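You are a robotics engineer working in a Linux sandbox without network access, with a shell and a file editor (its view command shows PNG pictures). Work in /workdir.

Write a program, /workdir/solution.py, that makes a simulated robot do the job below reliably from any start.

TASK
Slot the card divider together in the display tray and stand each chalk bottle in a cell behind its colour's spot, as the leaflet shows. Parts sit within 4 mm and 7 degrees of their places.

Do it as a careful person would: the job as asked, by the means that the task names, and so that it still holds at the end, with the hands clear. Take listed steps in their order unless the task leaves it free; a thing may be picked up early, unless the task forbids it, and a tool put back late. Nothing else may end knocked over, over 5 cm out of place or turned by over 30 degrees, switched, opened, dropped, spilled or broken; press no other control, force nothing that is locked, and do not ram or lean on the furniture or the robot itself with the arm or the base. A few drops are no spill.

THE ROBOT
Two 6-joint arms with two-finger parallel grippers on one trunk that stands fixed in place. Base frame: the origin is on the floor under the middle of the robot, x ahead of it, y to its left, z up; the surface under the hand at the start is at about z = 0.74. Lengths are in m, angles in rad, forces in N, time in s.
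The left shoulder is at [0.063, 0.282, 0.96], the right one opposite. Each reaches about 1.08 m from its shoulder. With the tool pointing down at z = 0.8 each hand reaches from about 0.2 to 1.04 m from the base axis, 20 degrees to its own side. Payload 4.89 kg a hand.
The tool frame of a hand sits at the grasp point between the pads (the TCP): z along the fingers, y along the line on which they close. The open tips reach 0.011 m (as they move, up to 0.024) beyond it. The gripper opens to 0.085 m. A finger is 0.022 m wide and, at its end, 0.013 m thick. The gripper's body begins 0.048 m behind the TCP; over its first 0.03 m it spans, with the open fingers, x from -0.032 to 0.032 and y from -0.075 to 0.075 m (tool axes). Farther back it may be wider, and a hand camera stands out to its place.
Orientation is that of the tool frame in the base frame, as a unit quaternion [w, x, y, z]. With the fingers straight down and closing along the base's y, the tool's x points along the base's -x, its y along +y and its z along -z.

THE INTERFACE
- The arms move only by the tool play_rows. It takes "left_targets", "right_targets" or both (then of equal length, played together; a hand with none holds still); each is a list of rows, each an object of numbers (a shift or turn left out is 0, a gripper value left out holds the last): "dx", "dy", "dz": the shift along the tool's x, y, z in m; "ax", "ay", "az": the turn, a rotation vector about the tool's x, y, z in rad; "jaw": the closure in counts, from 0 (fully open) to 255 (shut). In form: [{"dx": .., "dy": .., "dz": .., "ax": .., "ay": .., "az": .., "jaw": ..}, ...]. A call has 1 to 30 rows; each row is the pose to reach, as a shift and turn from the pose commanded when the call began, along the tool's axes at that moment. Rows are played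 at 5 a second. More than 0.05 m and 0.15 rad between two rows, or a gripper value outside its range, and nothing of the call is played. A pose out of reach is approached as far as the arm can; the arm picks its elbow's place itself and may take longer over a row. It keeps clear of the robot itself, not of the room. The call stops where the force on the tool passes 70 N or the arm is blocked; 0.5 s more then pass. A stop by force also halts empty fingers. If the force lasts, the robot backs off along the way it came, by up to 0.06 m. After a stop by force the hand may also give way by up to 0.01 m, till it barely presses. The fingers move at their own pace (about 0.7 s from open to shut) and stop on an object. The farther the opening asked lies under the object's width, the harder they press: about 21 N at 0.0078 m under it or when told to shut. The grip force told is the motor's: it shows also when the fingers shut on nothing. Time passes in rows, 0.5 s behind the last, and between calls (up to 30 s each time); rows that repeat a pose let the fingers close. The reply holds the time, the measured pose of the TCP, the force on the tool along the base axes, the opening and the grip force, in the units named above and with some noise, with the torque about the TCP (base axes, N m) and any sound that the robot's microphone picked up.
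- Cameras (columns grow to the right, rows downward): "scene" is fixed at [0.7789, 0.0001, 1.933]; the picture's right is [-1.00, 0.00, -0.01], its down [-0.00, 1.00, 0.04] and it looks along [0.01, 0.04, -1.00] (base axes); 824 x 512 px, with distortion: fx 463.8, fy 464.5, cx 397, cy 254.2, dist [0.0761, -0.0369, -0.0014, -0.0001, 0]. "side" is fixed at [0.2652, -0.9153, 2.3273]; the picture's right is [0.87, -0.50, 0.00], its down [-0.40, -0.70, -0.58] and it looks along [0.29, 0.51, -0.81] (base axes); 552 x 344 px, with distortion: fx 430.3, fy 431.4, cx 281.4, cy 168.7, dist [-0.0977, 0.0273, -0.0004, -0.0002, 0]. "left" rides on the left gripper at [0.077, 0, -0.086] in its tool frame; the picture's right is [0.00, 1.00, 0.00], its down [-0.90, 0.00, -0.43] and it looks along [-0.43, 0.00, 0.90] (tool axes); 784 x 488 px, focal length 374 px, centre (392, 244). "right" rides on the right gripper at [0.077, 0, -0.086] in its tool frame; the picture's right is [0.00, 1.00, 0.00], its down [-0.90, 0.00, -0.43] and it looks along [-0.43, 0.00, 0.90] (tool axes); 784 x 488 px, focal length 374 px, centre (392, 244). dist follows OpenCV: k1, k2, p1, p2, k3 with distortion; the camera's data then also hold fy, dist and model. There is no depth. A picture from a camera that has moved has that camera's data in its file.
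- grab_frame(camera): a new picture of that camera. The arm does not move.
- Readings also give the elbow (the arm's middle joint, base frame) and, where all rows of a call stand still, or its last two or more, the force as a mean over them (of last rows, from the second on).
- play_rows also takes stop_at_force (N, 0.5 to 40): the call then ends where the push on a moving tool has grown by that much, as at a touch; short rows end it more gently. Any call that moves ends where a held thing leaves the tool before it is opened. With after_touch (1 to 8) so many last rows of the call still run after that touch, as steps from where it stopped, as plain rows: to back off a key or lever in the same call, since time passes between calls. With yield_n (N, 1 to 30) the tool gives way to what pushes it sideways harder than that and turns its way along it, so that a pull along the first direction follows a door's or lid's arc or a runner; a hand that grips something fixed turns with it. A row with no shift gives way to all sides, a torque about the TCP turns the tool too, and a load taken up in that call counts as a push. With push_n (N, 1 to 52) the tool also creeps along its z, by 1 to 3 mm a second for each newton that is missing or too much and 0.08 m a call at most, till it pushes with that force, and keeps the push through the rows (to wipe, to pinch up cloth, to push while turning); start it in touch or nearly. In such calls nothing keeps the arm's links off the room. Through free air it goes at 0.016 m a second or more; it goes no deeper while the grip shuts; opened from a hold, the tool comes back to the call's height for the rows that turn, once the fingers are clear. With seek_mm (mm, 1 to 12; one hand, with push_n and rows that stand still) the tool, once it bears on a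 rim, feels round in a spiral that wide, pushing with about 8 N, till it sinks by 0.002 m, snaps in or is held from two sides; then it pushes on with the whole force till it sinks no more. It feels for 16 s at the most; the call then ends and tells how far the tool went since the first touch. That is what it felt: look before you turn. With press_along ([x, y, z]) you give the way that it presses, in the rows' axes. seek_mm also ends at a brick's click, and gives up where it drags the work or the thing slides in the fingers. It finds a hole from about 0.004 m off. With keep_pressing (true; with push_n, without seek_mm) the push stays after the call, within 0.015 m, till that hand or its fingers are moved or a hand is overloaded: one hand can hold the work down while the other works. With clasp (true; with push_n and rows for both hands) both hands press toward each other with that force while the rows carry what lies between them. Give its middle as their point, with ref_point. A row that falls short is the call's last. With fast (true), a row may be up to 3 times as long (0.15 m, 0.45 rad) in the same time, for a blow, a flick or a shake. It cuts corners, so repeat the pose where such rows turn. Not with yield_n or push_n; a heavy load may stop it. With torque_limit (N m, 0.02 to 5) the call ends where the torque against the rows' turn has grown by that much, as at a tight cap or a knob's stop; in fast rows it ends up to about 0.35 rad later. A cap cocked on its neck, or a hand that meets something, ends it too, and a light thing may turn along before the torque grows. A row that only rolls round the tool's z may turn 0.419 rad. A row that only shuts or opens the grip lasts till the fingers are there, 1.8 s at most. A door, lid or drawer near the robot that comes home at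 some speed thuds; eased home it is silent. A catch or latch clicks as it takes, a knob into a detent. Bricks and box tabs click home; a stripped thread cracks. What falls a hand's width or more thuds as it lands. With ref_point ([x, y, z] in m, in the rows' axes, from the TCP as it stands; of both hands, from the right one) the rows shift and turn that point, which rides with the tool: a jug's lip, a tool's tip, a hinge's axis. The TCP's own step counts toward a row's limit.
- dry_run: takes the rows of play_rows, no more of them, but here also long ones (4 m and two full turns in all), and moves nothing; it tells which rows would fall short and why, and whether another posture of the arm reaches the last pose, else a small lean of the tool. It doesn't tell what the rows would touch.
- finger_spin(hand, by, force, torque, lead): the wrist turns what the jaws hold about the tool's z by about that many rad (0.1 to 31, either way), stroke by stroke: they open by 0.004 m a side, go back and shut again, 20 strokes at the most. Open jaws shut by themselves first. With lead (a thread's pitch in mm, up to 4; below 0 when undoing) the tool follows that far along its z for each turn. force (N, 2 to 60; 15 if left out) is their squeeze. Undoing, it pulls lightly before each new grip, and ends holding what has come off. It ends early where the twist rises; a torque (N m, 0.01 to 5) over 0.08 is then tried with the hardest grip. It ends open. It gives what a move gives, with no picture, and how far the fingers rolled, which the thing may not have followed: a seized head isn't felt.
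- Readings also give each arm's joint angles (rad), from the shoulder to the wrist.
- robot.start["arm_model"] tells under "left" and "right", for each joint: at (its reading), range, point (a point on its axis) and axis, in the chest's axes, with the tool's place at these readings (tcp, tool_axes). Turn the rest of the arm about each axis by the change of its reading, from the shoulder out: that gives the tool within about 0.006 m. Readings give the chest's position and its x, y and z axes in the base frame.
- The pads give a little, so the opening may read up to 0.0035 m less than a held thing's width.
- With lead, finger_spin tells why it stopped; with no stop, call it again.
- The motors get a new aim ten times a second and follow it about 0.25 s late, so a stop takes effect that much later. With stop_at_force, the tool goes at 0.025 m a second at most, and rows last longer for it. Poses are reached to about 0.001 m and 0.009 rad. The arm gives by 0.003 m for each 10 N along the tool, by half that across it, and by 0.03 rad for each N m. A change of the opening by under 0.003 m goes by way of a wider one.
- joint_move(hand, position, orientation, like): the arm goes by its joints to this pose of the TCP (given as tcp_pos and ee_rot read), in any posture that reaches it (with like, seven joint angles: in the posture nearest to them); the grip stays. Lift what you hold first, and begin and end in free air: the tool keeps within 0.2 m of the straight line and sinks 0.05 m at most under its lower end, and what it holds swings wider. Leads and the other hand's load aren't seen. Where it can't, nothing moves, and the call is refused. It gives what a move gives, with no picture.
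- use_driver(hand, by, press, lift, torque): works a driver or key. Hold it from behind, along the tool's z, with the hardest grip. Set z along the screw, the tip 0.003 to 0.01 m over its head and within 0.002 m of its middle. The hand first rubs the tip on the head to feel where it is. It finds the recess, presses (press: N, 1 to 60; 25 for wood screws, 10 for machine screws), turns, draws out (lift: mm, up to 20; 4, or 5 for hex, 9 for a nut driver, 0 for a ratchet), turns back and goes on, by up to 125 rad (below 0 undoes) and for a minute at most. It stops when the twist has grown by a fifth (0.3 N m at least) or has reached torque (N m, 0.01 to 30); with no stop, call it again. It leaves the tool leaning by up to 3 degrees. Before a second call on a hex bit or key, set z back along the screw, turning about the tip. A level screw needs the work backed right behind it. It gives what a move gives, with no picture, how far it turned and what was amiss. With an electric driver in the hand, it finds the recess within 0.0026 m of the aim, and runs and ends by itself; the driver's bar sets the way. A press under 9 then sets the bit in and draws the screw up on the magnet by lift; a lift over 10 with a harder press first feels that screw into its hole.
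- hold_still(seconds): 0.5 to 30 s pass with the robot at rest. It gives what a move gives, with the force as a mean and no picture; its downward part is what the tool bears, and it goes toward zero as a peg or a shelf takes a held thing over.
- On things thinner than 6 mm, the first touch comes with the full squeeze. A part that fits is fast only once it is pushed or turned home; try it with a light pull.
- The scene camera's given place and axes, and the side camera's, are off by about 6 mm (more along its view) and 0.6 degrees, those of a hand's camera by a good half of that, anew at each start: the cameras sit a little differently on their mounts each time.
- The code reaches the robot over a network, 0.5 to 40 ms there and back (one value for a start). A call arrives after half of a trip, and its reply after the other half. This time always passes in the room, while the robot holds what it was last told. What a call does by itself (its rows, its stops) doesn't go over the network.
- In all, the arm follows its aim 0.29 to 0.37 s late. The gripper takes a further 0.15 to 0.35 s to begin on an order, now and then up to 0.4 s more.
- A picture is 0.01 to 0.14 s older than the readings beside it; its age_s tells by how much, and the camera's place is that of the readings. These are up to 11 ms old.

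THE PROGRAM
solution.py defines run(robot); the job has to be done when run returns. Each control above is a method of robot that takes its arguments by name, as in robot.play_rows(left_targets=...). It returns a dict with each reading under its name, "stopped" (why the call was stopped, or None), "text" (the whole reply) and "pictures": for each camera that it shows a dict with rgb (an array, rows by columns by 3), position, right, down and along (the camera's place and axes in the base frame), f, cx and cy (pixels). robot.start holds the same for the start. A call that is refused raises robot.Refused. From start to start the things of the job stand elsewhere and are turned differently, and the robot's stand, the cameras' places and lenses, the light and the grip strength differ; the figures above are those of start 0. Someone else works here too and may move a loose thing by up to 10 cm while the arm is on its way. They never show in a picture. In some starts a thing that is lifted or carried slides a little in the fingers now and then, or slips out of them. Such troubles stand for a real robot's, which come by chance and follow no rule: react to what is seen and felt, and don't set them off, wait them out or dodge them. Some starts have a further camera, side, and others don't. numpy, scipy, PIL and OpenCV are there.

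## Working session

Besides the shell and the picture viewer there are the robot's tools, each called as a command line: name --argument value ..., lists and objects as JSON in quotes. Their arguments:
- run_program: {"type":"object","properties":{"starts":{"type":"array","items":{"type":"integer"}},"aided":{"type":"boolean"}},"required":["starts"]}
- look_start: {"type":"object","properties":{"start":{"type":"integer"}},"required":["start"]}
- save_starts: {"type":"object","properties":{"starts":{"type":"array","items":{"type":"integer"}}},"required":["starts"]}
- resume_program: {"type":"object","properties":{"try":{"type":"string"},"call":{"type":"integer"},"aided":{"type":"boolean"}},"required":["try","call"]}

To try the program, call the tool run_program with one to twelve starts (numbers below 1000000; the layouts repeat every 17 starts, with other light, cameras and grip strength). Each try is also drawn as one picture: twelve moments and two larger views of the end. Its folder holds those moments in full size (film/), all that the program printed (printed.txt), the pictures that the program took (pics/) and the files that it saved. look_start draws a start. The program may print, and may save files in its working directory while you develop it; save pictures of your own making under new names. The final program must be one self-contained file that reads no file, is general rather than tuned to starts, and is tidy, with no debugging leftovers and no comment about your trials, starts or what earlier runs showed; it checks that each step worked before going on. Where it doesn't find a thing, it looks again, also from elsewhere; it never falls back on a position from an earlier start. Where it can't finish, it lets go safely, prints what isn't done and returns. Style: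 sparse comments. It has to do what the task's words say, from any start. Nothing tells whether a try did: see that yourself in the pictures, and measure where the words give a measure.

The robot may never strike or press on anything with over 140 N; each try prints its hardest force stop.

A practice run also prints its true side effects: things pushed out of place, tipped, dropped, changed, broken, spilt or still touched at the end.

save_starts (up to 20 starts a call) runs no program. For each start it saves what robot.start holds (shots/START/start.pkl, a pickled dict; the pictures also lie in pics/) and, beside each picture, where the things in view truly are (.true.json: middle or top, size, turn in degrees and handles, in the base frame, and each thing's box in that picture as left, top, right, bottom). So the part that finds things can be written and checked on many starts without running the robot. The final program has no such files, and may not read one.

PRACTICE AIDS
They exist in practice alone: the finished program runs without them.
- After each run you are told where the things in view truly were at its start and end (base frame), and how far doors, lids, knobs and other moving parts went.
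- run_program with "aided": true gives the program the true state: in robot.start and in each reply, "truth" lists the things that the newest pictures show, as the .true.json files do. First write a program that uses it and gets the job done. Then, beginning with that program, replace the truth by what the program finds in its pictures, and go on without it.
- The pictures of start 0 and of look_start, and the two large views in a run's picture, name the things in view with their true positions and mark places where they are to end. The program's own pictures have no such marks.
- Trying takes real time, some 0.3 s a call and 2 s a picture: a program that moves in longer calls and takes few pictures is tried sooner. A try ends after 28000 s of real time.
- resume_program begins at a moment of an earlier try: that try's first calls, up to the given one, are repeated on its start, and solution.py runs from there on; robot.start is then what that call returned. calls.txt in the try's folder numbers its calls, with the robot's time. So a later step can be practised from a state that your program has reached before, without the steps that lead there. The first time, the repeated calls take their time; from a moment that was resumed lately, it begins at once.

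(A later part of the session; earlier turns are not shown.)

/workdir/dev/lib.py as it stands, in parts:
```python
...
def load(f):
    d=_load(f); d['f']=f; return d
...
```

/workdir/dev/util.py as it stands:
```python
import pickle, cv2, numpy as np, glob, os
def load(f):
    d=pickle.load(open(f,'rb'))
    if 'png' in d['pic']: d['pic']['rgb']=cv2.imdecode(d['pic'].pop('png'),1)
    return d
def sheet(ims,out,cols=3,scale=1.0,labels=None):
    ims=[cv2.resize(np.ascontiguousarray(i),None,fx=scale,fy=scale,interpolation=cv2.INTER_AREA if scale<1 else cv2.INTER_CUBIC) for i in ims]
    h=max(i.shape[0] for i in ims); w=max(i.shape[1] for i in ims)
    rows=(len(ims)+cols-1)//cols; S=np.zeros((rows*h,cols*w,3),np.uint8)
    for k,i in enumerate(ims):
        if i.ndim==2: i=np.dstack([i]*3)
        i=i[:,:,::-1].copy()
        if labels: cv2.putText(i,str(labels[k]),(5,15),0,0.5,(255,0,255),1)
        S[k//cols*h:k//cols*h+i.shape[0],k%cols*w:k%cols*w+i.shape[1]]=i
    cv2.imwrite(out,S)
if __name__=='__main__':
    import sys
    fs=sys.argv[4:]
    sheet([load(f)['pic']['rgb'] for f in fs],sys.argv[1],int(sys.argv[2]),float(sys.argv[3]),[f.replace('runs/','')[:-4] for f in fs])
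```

run_program --starts '[1,2,3,4,5,6,9,10]' --aided true

```text
start 1: the program ran to its end; ended at 710 s after 296 calls; force stops 0; side effects: none; picture: runs/029_start1/film.png
truly, at the start (base frame, m): long divider strip middle [0.804, 0.282, 0.783], turned -70.0 degrees; short divider strip middle [0.649, 0.226, 0.783], turned -70.0 degrees; short divider strip middle [0.701, 0.245, 0.783], turned -70.0 degrees; short divider strip middle [0.753, 0.264, 0.783], turned -70.0 degrees; red chalk bottle middle [0.805, -0.486, 0.795], turned 174.0 degrees; red chalk bottle middle [0.64, -0.518, 0.795], turned -18.0 degrees; yellow chalk bottle middle [0.638, -0.305, 0.795], turned -62.0 degrees; yellow chalk bottle middle [0.948, -0.377, 0.795], turned -119.0 degrees; blue chalk bottle middle [0.719, -0.317, 0.795], turned 34.0 degrees; blue chalk bottle middle [0.858, -0.416, 0.795], turned 78.0 degrees; green chalk bottle middle [0.901, -0.252, 0.795], turned 160.0 degrees; green chalk bottle middle [0.737, -0.398, 0.795], turned -14.0 degrees; grooved block middle [0.727, 0.254, 0.752], turned -70.0 degrees; display tray middle [0.74, -0.1, 0.775], turned -90.0 degrees
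truly, at the end (base frame, m): long divider strip middle [0.742, -0.098, 0.785], turned -90.0 degrees; short divider strip middle [0.742, -0.045, 0.785], turned -16.0 degrees; short divider strip middle [0.741, -0.099, 0.785], turned -5.0 degrees; short divider strip middle [0.741, -0.151, 0.785], turned -1.0 degrees; red chalk bottle middle [0.62, 0.05, 0.762], turned -158.0 degrees; red chalk bottle middle [0.766, -0.02, 0.805], turned 54.0 degrees; yellow chalk bottle middle [0.769, -0.078, 0.805], turned -39.0 degrees; yellow chalk bottle middle [0.703, -0.062, 0.828], turned 121.0 degrees; blue chalk bottle middle [0.766, -0.126, 0.805], turned 78.0 degrees; blue chalk bottle middle [0.713, -0.126, 0.805], turned 100.0 degrees; green chalk bottle middle [0.767, -0.18, 0.805], turned -164.0 degrees; green chalk bottle middle [0.572, -0.275, 0.762], turned 127.0 degrees; grooved block middle [0.727, 0.254, 0.752], turned -70.0 degrees
pic 44 cell (0, 3) ok False: [('gre', [-168.0, -175.0, -42.0], 91)]
pic 56 cell (1, 0) ok False: [('red', [-120.0, 150.0, -42.0], 90), ('gre', [-168.0, -175.0, -42.0], 91)]
pic 68 cell (1, 1) ok False: [('red', [-120.0, 150.0, -42.0], 90), ('yel', [-37.0, 38.0, 24.0], 109), ('gre', [-168.0, -175.0, -42.0], 91)]

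Not finished: test over. Still to place: 3 of the 8 bottles.

start 2: the program ran to its end; ended at 514 s after 154 calls; force stops 0; side effects: none; picture: runs/029_start2/film.png
truly, at the start (base frame, m): long divider strip middle [0.942, 0.278, 0.783], turned -107.0 degrees; short divider strip middle [0.784, 0.326, 0.783], turned -107.0 degrees; short divider strip middle [0.837, 0.31, 0.783], turned -107.0 degrees; short divider strip middle [0.889, 0.294, 0.783], turned -107.0 degrees; red chalk bottle middle [0.794, -0.386, 0.795], turned 148.0 degrees; red chalk bottle middle [0.678, -0.389, 0.795], turned -8.0 degrees; yellow chalk bottle middle [0.71, -0.222, 0.795], turned -87.0 degrees; yellow chalk bottle middle [0.883, -0.358, 0.795], turned -95.0 degrees; blue chalk bottle middle [0.79, -0.229, 0.795], turned 46.0 degrees; blue chalk bottle middle [0.777, -0.309, 0.795], turned 93.0 degrees; green chalk bottle middle [0.922, -0.219, 0.795], turned -149.0 degrees; green chalk bottle middle [0.673, -0.304, 0.795], turned -15.0 degrees; display tray middle [0.79, 0.0, 0.775], turned -90.0 degrees; grooved block middle [0.863, 0.302, 0.752], turned -107.0 degrees
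truly, at the end (base frame, m): long divider strip middle [0.785, 0.06, 0.789], turned 104.0 degrees; short divider strip middle [0.784, 0.326, 0.783], turned -107.0 degrees; short divider strip middle [0.836, 0.31, 0.783], turned -107.0 degrees; short divider strip middle [0.889, 0.294, 0.783], turned -107.0 degrees; red chalk bottle middle [0.794, -0.386, 0.795], turned 148.0 degrees; red chalk bottle middle [0.678, -0.389, 0.795], turned -8.0 degrees; yellow chalk bottle middle [0.71, -0.222, 0.795], turned -87.0 degrees; yellow chalk bottle middle [0.883, -0.358, 0.795], turned -95.0 degrees; blue chalk bottle middle [0.79, -0.229, 0.795], turned 46.0 degrees; blue chalk bottle middle [0.777, -0.309, 0.795], turned 93.0 degrees; green chalk bottle middle [0.922, -0.219, 0.795], turned -149.0 degrees; green chalk bottle middle [0.673, -0.304, 0.795], turned -15.0 degrees; grooved block middle [0.862, 0.302, 0.752], turned -107.0 degrees
search plan lift! search plan lift! search plan lift! search
Not finished: a fallen strip lies where it can't be picked up. Still to place: 4 of the 4 strips and 8 of the 8 bottles.

start 3: the program ran to its end; ended at 925 s after 383 calls; force stops 0; side effects: dt red0 on the floor; picture: runs/029_start3/film.png
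truly, at the start (base frame, m): long divider strip middle [0.902, 0.225, 0.783], turned -98.0 degrees; short divider strip middle [0.738, 0.248, 0.783], turned -98.0 degrees; short divider strip middle [0.793, 0.24, 0.783], turned -98.0 degrees; short divider strip middle [0.847, 0.233, 0.783], turned -98.0 degrees; red chalk bottle middle [0.83, -0.497, 0.795], turned 123.0 degrees; red chalk bottle middle [0.725, -0.486, 0.795], turned 19.0 degrees; yellow chalk bottle middle [0.729, -0.329, 0.795], turned -81.0 degrees; yellow chalk bottle middle [0.962, -0.422, 0.795], turned -146.0 degrees; blue chalk bottle middle [0.912, -0.257, 0.795], turned -177.0 degrees; blue chalk bottle middle [0.799, -0.369, 0.795], turned 95.0 degrees; green chalk bottle middle [0.892, -0.335, 0.795], turned -159.0 degrees; green chalk bottle middle [0.73, -0.401, 0.795], turned -25.0 degrees; display tray middle [0.79, -0.1, 0.775], turned -90.0 degrees; grooved block middle [0.82, 0.236, 0.752], turned -98.0 degrees
truly, at the end (base frame, m): long divider strip middle [0.791, -0.101, 0.785], turned -90.0 degrees; short divider strip middle [0.791, -0.048, 0.785], turned -6.0 degrees; short divider strip middle [0.791, -0.101, 0.785], turned 6.0 degrees; short divider strip middle [0.79, -0.154, 0.785], turned 0.0 degrees; red chalk bottle middle [0.273, -0.039, 0.022], turned 25.0 degrees; red chalk bottle middle [0.706, -0.183, 0.795], turned 132.0 degrees; yellow chalk bottle middle [0.814, -0.075, 0.805], turned -64.0 degrees; yellow chalk bottle middle [0.962, -0.422, 0.795], turned -146.0 degrees; blue chalk bottle middle [0.912, -0.257, 0.795], turned -177.0 degrees; blue chalk bottle middle [0.815, -0.128, 0.805], turned 98.0 degrees; green chalk bottle middle [0.816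, -0.18, 0.805], turned -103.0 degrees; green chalk bottle middle [0.756, -0.31, 0.762], turned -20.0 degrees; grooved block middle [0.82, 0.236, 0.752], turned -98.0 degrees
pic 33 cell (0, 0) ok False: [('red', [-84.0, -83.0, -9.0], 152)]
pic 45 cell (0, 3) ok False: [('red', [-84.0, -83.0, -9.0], 152), ('gre', [-34.0, -210.0, -42.0], 90)]
pic 57 cell (0, 0) ok False: [('red', [156.0, 106.0, -42.0], 90), ('red', [-84.0, -83.0, -9.0], 152), ('gre', [-34.0, -210.0, -42.0], 90)]
pic 81 cell (0, 0) ok False: [('red', [-517.0, 61.0, -782.0], 90), ('red', [-84.0, -83.0, -9.0], 152), ('gre', [-34.0, -210.0, -42.0], 90)]

Not finished: no red bottle was found. Still to place: 5 of the 8 bottles.

start 4: the program ran to its end; ended at 404 s after 177 calls; force stops 0; side effects: none; picture: runs/029_start4/film.png
truly, at the start (base frame, m): long divider strip middle [0.869, 0.178, 0.783], turned -104.0 degrees; short divider strip middle [0.709, 0.219, 0.783], turned -104.0 degrees; short divider strip middle [0.762, 0.205, 0.783], turned -104.0 degrees; short divider strip middle [0.816, 0.192, 0.783], turned -104.0 degrees; red chalk bottle middle [0.827, -0.587, 0.795], turned 133.0 degrees; red chalk bottle middle [0.719, -0.582, 0.795], turned 10.0 degrees; yellow chalk bottle middle [0.658, -0.359, 0.795], turned -52.0 degrees; yellow chalk bottle middle [0.868, -0.497, 0.795], turned -105.0 degrees; blue chalk bottle middle [0.735, -0.385, 0.795], turned 75.0 degrees; blue chalk bottle middle [0.777, -0.475, 0.795], turned 90.0 degrees; green chalk bottle middle [0.923, -0.314, 0.795], turned 93.0 degrees; green chalk bottle middle [0.638, -0.446, 0.795], turned -147.0 degrees; grooved block middle [0.789, 0.198, 0.752], turned -104.0 degrees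; display tray middle [0.74, -0.15, 0.775], turned -90.0 degrees
truly, at the end (base frame, m): long divider strip middle [0.74, -0.15, 0.785], turned -90.0 degrees; short divider strip middle [0.74, -0.096, 0.785], turned 0.0 degrees; short divider strip middle [0.741, -0.149, 0.785], turned 0.0 degrees; short divider strip middle [0.74, -0.203, 0.785], turned 0.0 degrees; red chalk bottle middle [0.827, -0.587, 0.795], turned 133.0 degrees; red chalk bottle middle [0.719, -0.582, 0.795], turned 10.0 degrees; yellow chalk bottle middle [0.749, -0.16, 0.875], turned -35.0 degrees; yellow chalk bottle middle [0.868, -0.497, 0.795], turned -105.0 degrees; blue chalk bottle middle [0.735, -0.385, 0.795], turned 75.0 degrees; blue chalk bottle middle [0.777, -0.475, 0.795], turned 90.0 degrees; green chalk bottle middle [0.923, -0.314, 0.795], turned 93.0 degrees; green chalk bottle middle [0.767, -0.23, 0.805], turned -126.0 degrees; grooved block middle [0.789, 0.198, 0.752], turned -104.0 degrees; display tray middle [0.74, -0.149, 0.775], turned -90.0 degrees
pic 35 cell (0, 1) ok False: [('yel', [9.0, -10.0, 71.0], 0)]

Not finished: test over. Still to place: 7 of the 8 bottles.

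start 5: the program ran to its end; ended at 794 s after 339 calls; force stops 0; side effects: none; picture: runs/029_start5/film.png
truly, at the start (base frame, m): long divider strip middle [0.937, 0.11, 0.783], turned -97.0 degrees; short divider strip middle [0.774, 0.131, 0.783], turned -97.0 degrees; short divider strip middle [0.828, 0.124, 0.783], turned -97.0 degrees; short divider strip middle [0.883, 0.117, 0.783], turned -97.0 degrees; red chalk bottle middle [0.801, -0.5, 0.795], turned 147.0 degrees; red chalk bottle middle [0.634, -0.527, 0.795], turned 25.0 degrees; yellow chalk bottle middle [0.621, -0.295, 0.795], turned -64.0 degrees; yellow chalk bottle middle [0.908, -0.302, 0.795], turned -72.0 degrees; blue chalk bottle middle [0.718, -0.301, 0.795], turned 44.0 degrees; blue chalk bottle middle [0.805, -0.402, 0.795], turned 77.0 degrees; green chalk bottle middle [0.821, -0.299, 0.795], turned -143.0 degrees; green chalk bottle middle [0.666, -0.387, 0.795], turned -29.0 degrees; display tray middle [0.74, -0.1, 0.775], turned -90.0 degrees; grooved block middle [0.856, 0.12, 0.752], turned -97.0 degrees
truly, at the end (base frame, m): long divider strip middle [0.74, -0.099, 0.785], turned -91.0 degrees; short divider strip middle [0.742, -0.047, 0.785], turned 0.0 degrees; short divider strip middle [0.741, -0.099, 0.785], turned 0.0 degrees; short divider strip middle [0.74, -0.153, 0.785], turned 3.0 degrees; red chalk bottle middle [0.767, -0.313, 0.762], turned -4.0 degrees; red chalk bottle middle [0.767, -0.021, 0.805], turned 98.0 degrees; yellow chalk bottle middle [0.767, -0.073, 0.805], turned -47.0 degrees; yellow chalk bottle middle [0.713, -0.073, 0.805], turned -23.0 degrees; blue chalk bottle middle [0.767, -0.127, 0.805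], turned 87.0 degrees; blue chalk bottle middle [0.714, -0.127, 0.805], turned 95.0 degrees; green chalk bottle middle [0.752, -0.222, 0.822], turned -123.0 degrees; green chalk bottle middle [0.77, -0.175, 0.805], turned -8.0 degrees
pic 47 cell (1, 0) ok False: [('red', [26.0, -195.0, -42.0], 90)]
pic 59 cell (1, 3) ok False: [('red', [27.0, -213.0, -42.0], 90), ('gre', [12.0, -122.0, 18.0], 40)]

Not finished: no red bottle was found. Still to place: 2 of the 8 bottles.

start 6: the program ran to its end; ended at 1057 s after 450 calls; force stops 0; side effects: dt red0 on the floor; dt blue0 on the floor; dt green0 on the floor; picture: runs/029_start6/film.png
truly, at the start (base frame, m): long divider strip middle [0.917, 0.31, 0.783], turned -107.0 degrees; short divider strip middle [0.76, 0.359, 0.783], turned -107.0 degrees; short divider strip middle [0.812, 0.343, 0.783], turned -107.0 degrees; short divider strip middle [0.865, 0.326, 0.783], turned -107.0 degrees; red chalk bottle middle [0.8, -0.398, 0.795], turned 134.0 degrees; red chalk bottle middle [0.68, -0.439, 0.795], turned 35.0 degrees; yellow chalk bottle middle [0.646, -0.224, 0.795], turned -104.0 degrees; yellow chalk bottle middle [0.846, -0.319, 0.795], turned -121.0 degrees; blue chalk bottle middle [0.747, -0.201, 0.795], turned 65.0 degrees; blue chalk bottle middle [0.736, -0.289, 0.795], turned 98.0 degrees; green chalk bottle middle [0.862, -0.211, 0.795], turned 169.0 degrees; green chalk bottle middle [0.652, -0.359, 0.795], turned -21.0 degrees; grooved block middle [0.838, 0.335, 0.752], turned -107.0 degrees; display tray middle [0.74, 0.0, 0.775], turned -90.0 degrees
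truly, at the end (base frame, m): long divider strip middle [0.739, -0.001, 0.785], turned -89.0 degrees; short divider strip middle [0.738, 0.052, 0.785], turned 0.0 degrees; short divider strip middle [0.739, -0.001, 0.785], turned 0.0 degrees; short divider strip middle [0.74, -0.054, 0.785], turned -2.0 degrees; red chalk bottle middle [0.258, -0.044, 0.022], turned -13.0 degrees; red chalk bottle middle [0.768, 0.079, 0.805], turned -111.0 degrees; yellow chalk bottle middle [0.765, 0.026, 0.805], turned -87.0 degrees; yellow chalk bottle middle [0.714, 0.025, 0.805], turned -91.0 degrees; blue chalk bottle middle [0.916, -1.102, 0.022], turned 131.0 degrees; blue chalk bottle middle [0.767, -0.03, 0.805], turned 152.0 degrees; green chalk bottle middle [0.308, -0.053, 0.022], turned 167.0 degrees; green chalk bottle middle [0.766, -0.08, 0.805], turned 6.0 degrees; grooved block middle [0.838, 0.335, 0.752], turned -107.0 degrees
pic 45 cell (0, 0) ok False: [('red', [-483.0, -48.0, -782.0], 90), ('red', [-51.0, -471.0, -42.0], 90)]
pic 75 cell (1, 2) ok False: [('red', [-481.0, -49.0, -782.0], 90), ('blu', [-276.0, -482.0, -782.0], 90)]
pic 99 cell (1, 3) ok False: [('red', [-482.0, -44.0, -782.0], 90), ('blu', [177.0, -1102.0, -782.0], 90), ('gre', [-432.0, -53.0, -782.0], 90)]

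Not finished: no red bottle was found. Still to place: 3 of the 8 bottles.

start 9: the program ran to its end; ended at 1050 s after 451 calls; force stops 0; side effects: dt yellow1 on the floor; picture: runs/029_start9/film.png
truly, at the start (base frame, m): long divider strip middle [0.995, 0.373, 0.783], turned -110.0 degrees; short divider strip middle [0.84, 0.428, 0.783], turned -110.0 degrees; short divider strip middle [0.892, 0.409, 0.783], turned -110.0 degrees; short divider strip middle [0.943, 0.391, 0.783], turned -110.0 degrees; red chalk bottle middle [0.883, -0.351, 0.795], turned -11.0 degrees; red chalk bottle middle [0.721, -0.35, 0.795], turned 21.0 degrees; yellow chalk bottle middle [0.759, -0.128, 0.795], turned -105.0 degrees; yellow chalk bottle middle [0.964, -0.28, 0.795], turned -116.0 degrees; blue chalk bottle middle [0.838, -0.15, 0.795], turned 37.0 degrees; blue chalk bottle middle [0.856, -0.26, 0.795], turned 111.0 degrees; green chalk bottle middle [0.988, -0.117, 0.795], turned -146.0 degrees; green chalk bottle middle [0.746, -0.267, 0.795], turned -78.0 degrees; display tray middle [0.84, 0.05, 0.775], turned -90.0 degrees
truly, at the end (base frame, m): long divider strip middle [0.841, 0.049, 0.785], turned 90.0 degrees; short divider strip middle [0.841, 0.103, 0.785], turned 0.0 degrees; short divider strip middle [0.841, 0.05, 0.785], turned 0.0 degrees; short divider strip middle [0.841, -0.004, 0.785], turned 8.0 degrees; red chalk bottle middle [0.812, 0.13, 0.805], turned 22.0 degrees; red chalk bottle middle [0.867, 0.129, 0.805], turned 53.0 degrees; yellow chalk bottle middle [0.867, 0.075, 0.805], turned -64.0 degrees; yellow chalk bottle middle [0.314, -0.188, 0.022], turned -70.0 degrees; blue chalk bottle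 middle [0.867, 0.024, 0.805], turned 62.0 degrees; blue chalk bottle middle [0.814, 0.023, 0.805], turned -83.0 degrees; green chalk bottle middle [0.815, -0.032, 0.805], turned -139.0 degrees; green chalk bottle middle [0.866, -0.03, 0.805], turned -62.0 degrees; grooved block middle [0.919, 0.4, 0.752], turned -110.0 degrees
pic 41 cell (1, 2) ok False: [('blu', [108.0, -277.0, -42.0], 90)]
pic 53 cell (1, 1) ok False: [('yel', [-526.0, -238.0, -782.0], 90), ('blu', [108.0, -277.0, -42.0], 90)]
pic 71 cell (1, 2) ok False: [('yel', [-526.0, -238.0, -782.0], 90), ('blu', [-49.0, -179.0, -40.0], 97)]
NUDGED fill_row/stand_in_cell 17 True
OFFCELL (1, 2) [-1.4 -7.1]

Not finished: no yellow bottle was found. Still to place: 1 of the 8 bottles.

start 10: the program ran to its end; ended at 1050 s after 442 calls; force stops 0; side effects: none; picture: runs/029_start10/film.png
truly, at the start (base frame, m): long divider strip middle [0.89, 0.293, 0.783], turned -91.0 degrees; short divider strip middle [0.725, 0.295, 0.783], turned -91.0 degrees; short divider strip middle [0.78, 0.295, 0.783], turned -91.0 degrees; short divider strip middle [0.835, 0.294, 0.783], turned -91.0 degrees; red chalk bottle middle [0.891, -0.355, 0.795], turned 132.0 degrees; red chalk bottle middle [0.724, -0.396, 0.795], turned -17.0 degrees; yellow chalk bottle middle [0.697, -0.172, 0.795], turned -94.0 degrees; yellow chalk bottle middle [0.936, -0.266, 0.795], turned -61.0 degrees; blue chalk bottle middle [0.811, -0.144, 0.795], turned 59.0 degrees; blue chalk bottle middle [0.79, -0.295, 0.795], turned 126.0 degrees; green chalk bottle middle [0.924, -0.168, 0.795], turned -22.0 degrees; green chalk bottle middle [0.678, -0.274, 0.795], turned -59.0 degrees; display tray middle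 [0.79, 0.05, 0.775], turned -90.0 degrees
truly, at the end (base frame, m): long divider strip middle [0.791, 0.05, 0.785], turned -90.0 degrees; short divider strip middle [0.791, 0.103, 0.785], turned 0.0 degrees; short divider strip middle [0.791, 0.051, 0.785], turned -1.0 degrees; short divider strip middle [0.791, -0.003, 0.785], turned -2.0 degrees; red chalk bottle middle [0.764, 0.13, 0.805], turned 165.0 degrees; red chalk bottle middle [0.817, 0.128, 0.805], turned 36.0 degrees; yellow chalk bottle middle [0.817, 0.076, 0.805], turned -80.0 degrees; yellow chalk bottle middle [0.226, 0.092, 0.068], turned -96.0 degrees; blue chalk bottle middle [0.762, 0.023, 0.805], turned -128.0 degrees; blue chalk bottle middle [0.816, 0.024, 0.805], turned 178.0 degrees; green chalk bottle middle [0.755, -0.089, 0.792], turned 140.0 degrees; green chalk bottle middle [0.816, -0.029, 0.805], turned -42.0 degrees; grooved block middle [0.807, 0.294, 0.752], turned -91.0 degrees
pic 41 cell (1, 2) ok False: [('blu', [38.0, -379.0, -42.0], 90)]
pic 59 cell (1, 1) ok False: [('yel', [-564.0, 42.0, -736.0], 90), ('blu', [39.0, -381.0, -42.0], 90), ('gre', [179.0, -283.0, -42.0], 90)]
pic 89 cell (1, 3) ok False: [('yel', [-564.0, 42.0, -736.0], 90), ('gre', [-35.0, -139.0, -12.0], 48)]

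Not finished: no yellow bottle was found. Still to place: 2 of the 8 bottles.
```

```bash
cd /workdir; cut -c1-330 runs/029_start2/log.txt | sed "s/, ('short.*//" | head -50; cat > /tmp/a.py <<'EOF'
import sys; sys.path.insert(0,'/workdir/dev')
from lib import *
import re
for log in sorted(glob.glob('/workdir/runs/0[12]*/log.txt')):
    T=open(log).read()
    if '\nDROP' in T or '029_' in log: continue
    for m in re.finditer(r'^LOST ([\d.]+) call (\d+) \S*stand_in_cell (.*)$',T,re.M):
        call=int(m[2]); d0=None
        fs=sorted(glob.glob(os.path.dirname(log)+'/*.pkl'))
        ds=[pickle.load(open(f,'rb')) for f in fs]
        if 'call' not in ds[0]: continue
        g=re.findall(r'^grip ([\d.]+) (\w+) chalk',T[:m.start()],re.M)[-1]
        before=[d for d in ds if d['call']<call][-1]; after=[d for d in ds if d['call']>call][:5]
        b=min([t for t in before['truth'] if g[1] in t['name']],key=lambda t:np.linalg.norm(np.array(t['centre'])-before['p']))
        A={(tuple(t['centre']),t['tilt']) for t in after[-1]['truth'] if g[1] in t['name']} if after else None
        print(log.split('/')[-2],'dt %.1f'%(float(m[1])-float(g[0])),g[1],'from',b['centre'],'lost',m[3],'->',A)
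EOF
python3 /tmp/a.py
```

```text
call 38 set_long_strip/carry_strip/take_strip/pinch grip True 0.0027
grip 101.1 long divider strip 0.0027 20.1 [73. 20. -0.] [ 8.2  0.3 33. ]
SLID 110.3 after 9.2 s dz 0.101 long divider strip [ -8.2 -15.6 -94.7] [0.785, 0.059, 0.789] 104.0 94 [0.75, 0.828] 0.0002
LOST 110.3 call 40 set_long_strip/carry_strip [0.7926 0.0778 0.9175]
STOP 111.1 set_long_strip/carry_strip stopped in row 1 (left hand): the held thing left  L [0.7926, 0.0777, 0.9175] R [0.6201, -0.45, 1.0395]
>> search_strip call 43 (Strip(207 mid [ 0.7898 -0.0002  0.785 ] yaw -90 pitch 0 tilt 0), [0.7926 0.0778 0.9175])
<< search_strip call 64 Strip(207 mid [0.7848 0.0594 0.7889] yaw 103 pitch 20 tilt 95) [('long ', [0.785, 0.059, 0.789], 104.0, 94)
>> plan_lift call 64 (Strip(207 mid [0.7848 0.0594 0.7889] yaw 103 pitch 20 tilt 95), array)
<< plan_lift call 64 (([0.7374 0.1497 0.8248], R[ 12.   5. -55.], (0.026, 0.003)), (([0.7529 0.29   1.0179], R[ 70. -68.  -0.]), Strip(207 mid [0.7228 0.2074 0.9544] yaw 70 pitch 22 tilt 22), ([-0.101   0.     -0.0065], R[ 0. 45.  0.]))) [('long ', [0.785, 0.059, 0.789], 104.0, 94)
>> lift_stray call 64 ([0.7374 0.1497 0.8248], R[ 12.   5. -55.], (0.026, 0.003))
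call 68 set_long_strip/carry_strip/take_stray/lift_stray grip False 0.0075
<< lift_stray call 70 False [('long ', [0.785, 0.06, 0.789], 104.0, 94)
>> search_strip call 70 (Strip(207 mid [ 0.7898 -0.0002  0.785 ] yaw -90 pitch 0 tilt 0), [0.7263 0.1884 0.852 ])
<< search_strip call 93 Strip(207 mid [0.7848 0.0598 0.7892] yaw 103 pitch 20 tilt 95) [('long ', [0.785, 0.06, 0.789], 104.0, 94)
>> plan_lift call 93 (Strip(207 mid [0.7848 0.0598 0.7892] yaw 103 pitch 20 tilt 95), array)
<< plan_lift call 93 (([0.7376 0.1499 0.8254], R[ 12.   5. -55.], (0.026, 0.003)), (([0.7529 0.29   1.0179], R[ 70. -68.  -0.]), Strip(207 mid [0.7228 0.2074 0.9544] yaw 70 pitch 22 tilt 22), ([-0.101   0.     -0.0065], R[ 0. 45.  0.]))) [('long ', [0.785, 0.06, 0.789], 104.0, 94)
>> lift_stray call 93 ([0.7376 0.1499 0.8254], R[ 12.   5. -55.], (0.026, 0.003))
call 97 set_long_strip/carry_strip/take_stray/lift_stray grip False 0.0073
<< lift_stray call 99 False [('long ', [0.785, 0.06, 0.789], 104.0, 94)
>> search_strip call 99 (Strip(207 mid [ 0.7898 -0.0002  0.785 ] yaw -90 pitch 0 tilt 0), [0.7261 0.1893 0.8536])
<< search_strip call 122 Strip(207 mid [0.785  0.0602 0.7889] yaw 104 pitch 19 tilt 95) [('long ', [0.785, 0.06, 0.789], 104.0, 94)
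>> plan_lift call 122 (Strip(207 mid [0.785  0.0602 0.7889] yaw 104 pitch 19 tilt 95), array)
<< plan_lift call 122 (([0.7374 0.1503 0.8247], R[ 12.   5. -55.], (0.026, 0.003)), (([0.7529 0.29   1.0179], R[ 70. -68.  -0.]), Strip(207 mid [0.7228 0.2074 0.9544] yaw 70 pitch 22 tilt 22), ([-0.101   0.     -0.0065], R[ 0. 45.  0.]))) [('long ', [0.785, 0.06, 0.789], 104.0, 94)
>> lift_stray call 122 ([0.7374 0.1503 0.8247], R[ 12.   5. -55.], (0.026, 0.003))
call 126 set_long_strip/carry_strip/take_stray/lift_stray grip False 0.007
<< lift_stray call 128 False [('long ', [0.785, 0.06, 0.789], 104.0, 94)
>> search_strip call 128 (Strip(207 mid [ 0.7898 -0.0002  0.785 ] yaw -90 pitch 0 tilt 0), [0.7265 0.1905 0.8541])
<< search_strip call 151 Strip(207 mid [0.785  0.0604 0.789 ] yaw 103 pitch 19 tilt 95) [('long ', [0.785, 0.06, 0.789], 104.0, 94)
>> push_stray call 151 (Strip(207 mid [0.785  0.0604 0.789 ] yaw 103 pitch 19 tilt 95), array)
Not finished: a fallen strip lies where it can't be picked up. Still to place: 4 of the 4 strips and 8 of the 8 bottles.
aim errors [0.7318 0.7686 0.7186] [1.7018 1.7765 1.7948] cpu 164 clock 514.1 calls 154 pics 54
011_start0 dt 2.5 yellow from [0.963, -0.206, 0.795] lost [ 0.9597 -0.2055  0.9899] -> {((0.766, 0.076, 0.805), 0), ((0.887, -0.227, 0.762), 90)}
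011_start8 dt 2.5 yellow from [1.064, -0.362, 0.795] lost [ 1.0593 -0.3626  0.9809] -> {((1.065, -0.367, 0.795), 0), ((0.867, -0.072, 0.805), 0)}
014_start0 dt 2.2 red from [0.617, -0.384, 0.795] lost [ 0.6157 -0.3831  0.9736] -> {((0.751, -0.365, 0.795), 0), ((0.616, -0.385, 0.795), 0)}
014_start16 dt 2.4 blue from [0.743, -0.307, 0.795] lost [ 0.7433 -0.308   0.9813] -> {((0.764, -0.126, 0.805), 0), ((0.744, -0.304, 0.795), 0)}
014_start21 dt 2.3 green from [0.923, -0.314, 0.795] lost [ 0.9213 -0.3132  0.9727] -> {((0.764, -0.229, 0.805), 0), ((0.923, -0.315, 0.795), 0)}
014_start22 dt 4.6 green from [0.821, -0.299, 0.795] lost [ 0.7471 -0.218   0.9972] -> {((0.805, -0.284, 0.795), 0), ((0.765, -0.181, 0.805), 0)}
014_start23 dt 5.6 yellow from [0.646, -0.224, 0.795] lost [ 0.7384 -0.027   0.9996] -> {((0.846, -0.319, 0.795), 0), ((0.693, -0.232, 0.762), 90)}
014_start23 dt 2.1 red from [0.8, -0.398, 0.795] lost [ 0.7987 -0.3985  0.9533] -> {((0.768, 0.079, 0.805), 0), ((0.799, -0.398, 0.795), 0)}
019_start31 dt 2.2 red from [0.78, -0.472, 0.795] lost [ 0.7803 -0.4724  0.9646] -> {((0.78, -0.471, 0.795), 0), ((0.767, 0.03, 0.805), 0)}
019_start31 dt 2.4 red from [0.78, -0.471, 0.795] lost [ 0.782  -0.4707  0.9828] -> {((0.78, -0.471, 0.795), 0), ((0.767, 0.03, 0.805), 0)}
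019_start31 dt 2.4 yellow from [0.939, -0.317, 0.795] lost [ 0.9388 -0.3159  0.9796] -> {((1.013, -0.297, 0.762), 90), ((0.769, -0.024, 0.805), 0)}
019_start32 dt 3.0 red from [0.696, -0.542, 0.795] lost [ 0.6967 -0.5409  0.9996] -> {((0.696, -0.541, 0.795), 0), ((0.788, -0.55, 0.795), 0)}
028_start12 dt 2.2 yellow from [0.679, -0.226, 0.795] lost [ 0.6779 -0.2253  0.9698] -> {((0.918, -0.35, 0.795), 0), ((0.677, -0.223, 0.795), 0)}
028_start25 dt 2.4 red from [0.756, -0.512, 0.795] lost [ 0.7536 -0.5118  0.9804] -> {((0.758, -0.506, 0.795), 0), ((0.886, -0.536, 0.795), 0)}
028_start35 dt 6.5 red from [0.805, -0.486, 0.795] lost [ 0.7454 -0.189   0.9997] -> {((0.77, -0.304, 0.795), 0), ((0.766, -0.021, 0.805), 0)}
028_start35 dt 2.4 blue from [0.858, -0.416, 0.795] lost [ 0.8587 -0.4158  0.9876] -> {((0.766, -0.126, 0.805), 0), ((0.858, -0.416, 0.795), 0)}
028_start35 dt 5.5 yellow from [0.948, -0.377, 0.795] lost [ 0.8301 -0.227   0.998 ] -> {((0.899, -0.313, 0.795), 0), ((0.765, -0.073, 0.805), 0)}
028_start7 dt 2.1 red from [0.844, -0.527, 0.795] lost [ 0.8449 -0.528   0.9575] -> {((0.764, -0.019, 0.805), 0), ((0.847, -0.527, 0.795), 0)}
028_start8 dt 2.2 red from [0.886, -0.536, 0.795] lost [ 0.8863 -0.5365  0.9737] -> {((0.866, -0.021, 0.805), 0), ((0.886, -0.534, 0.795), 0)}
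```

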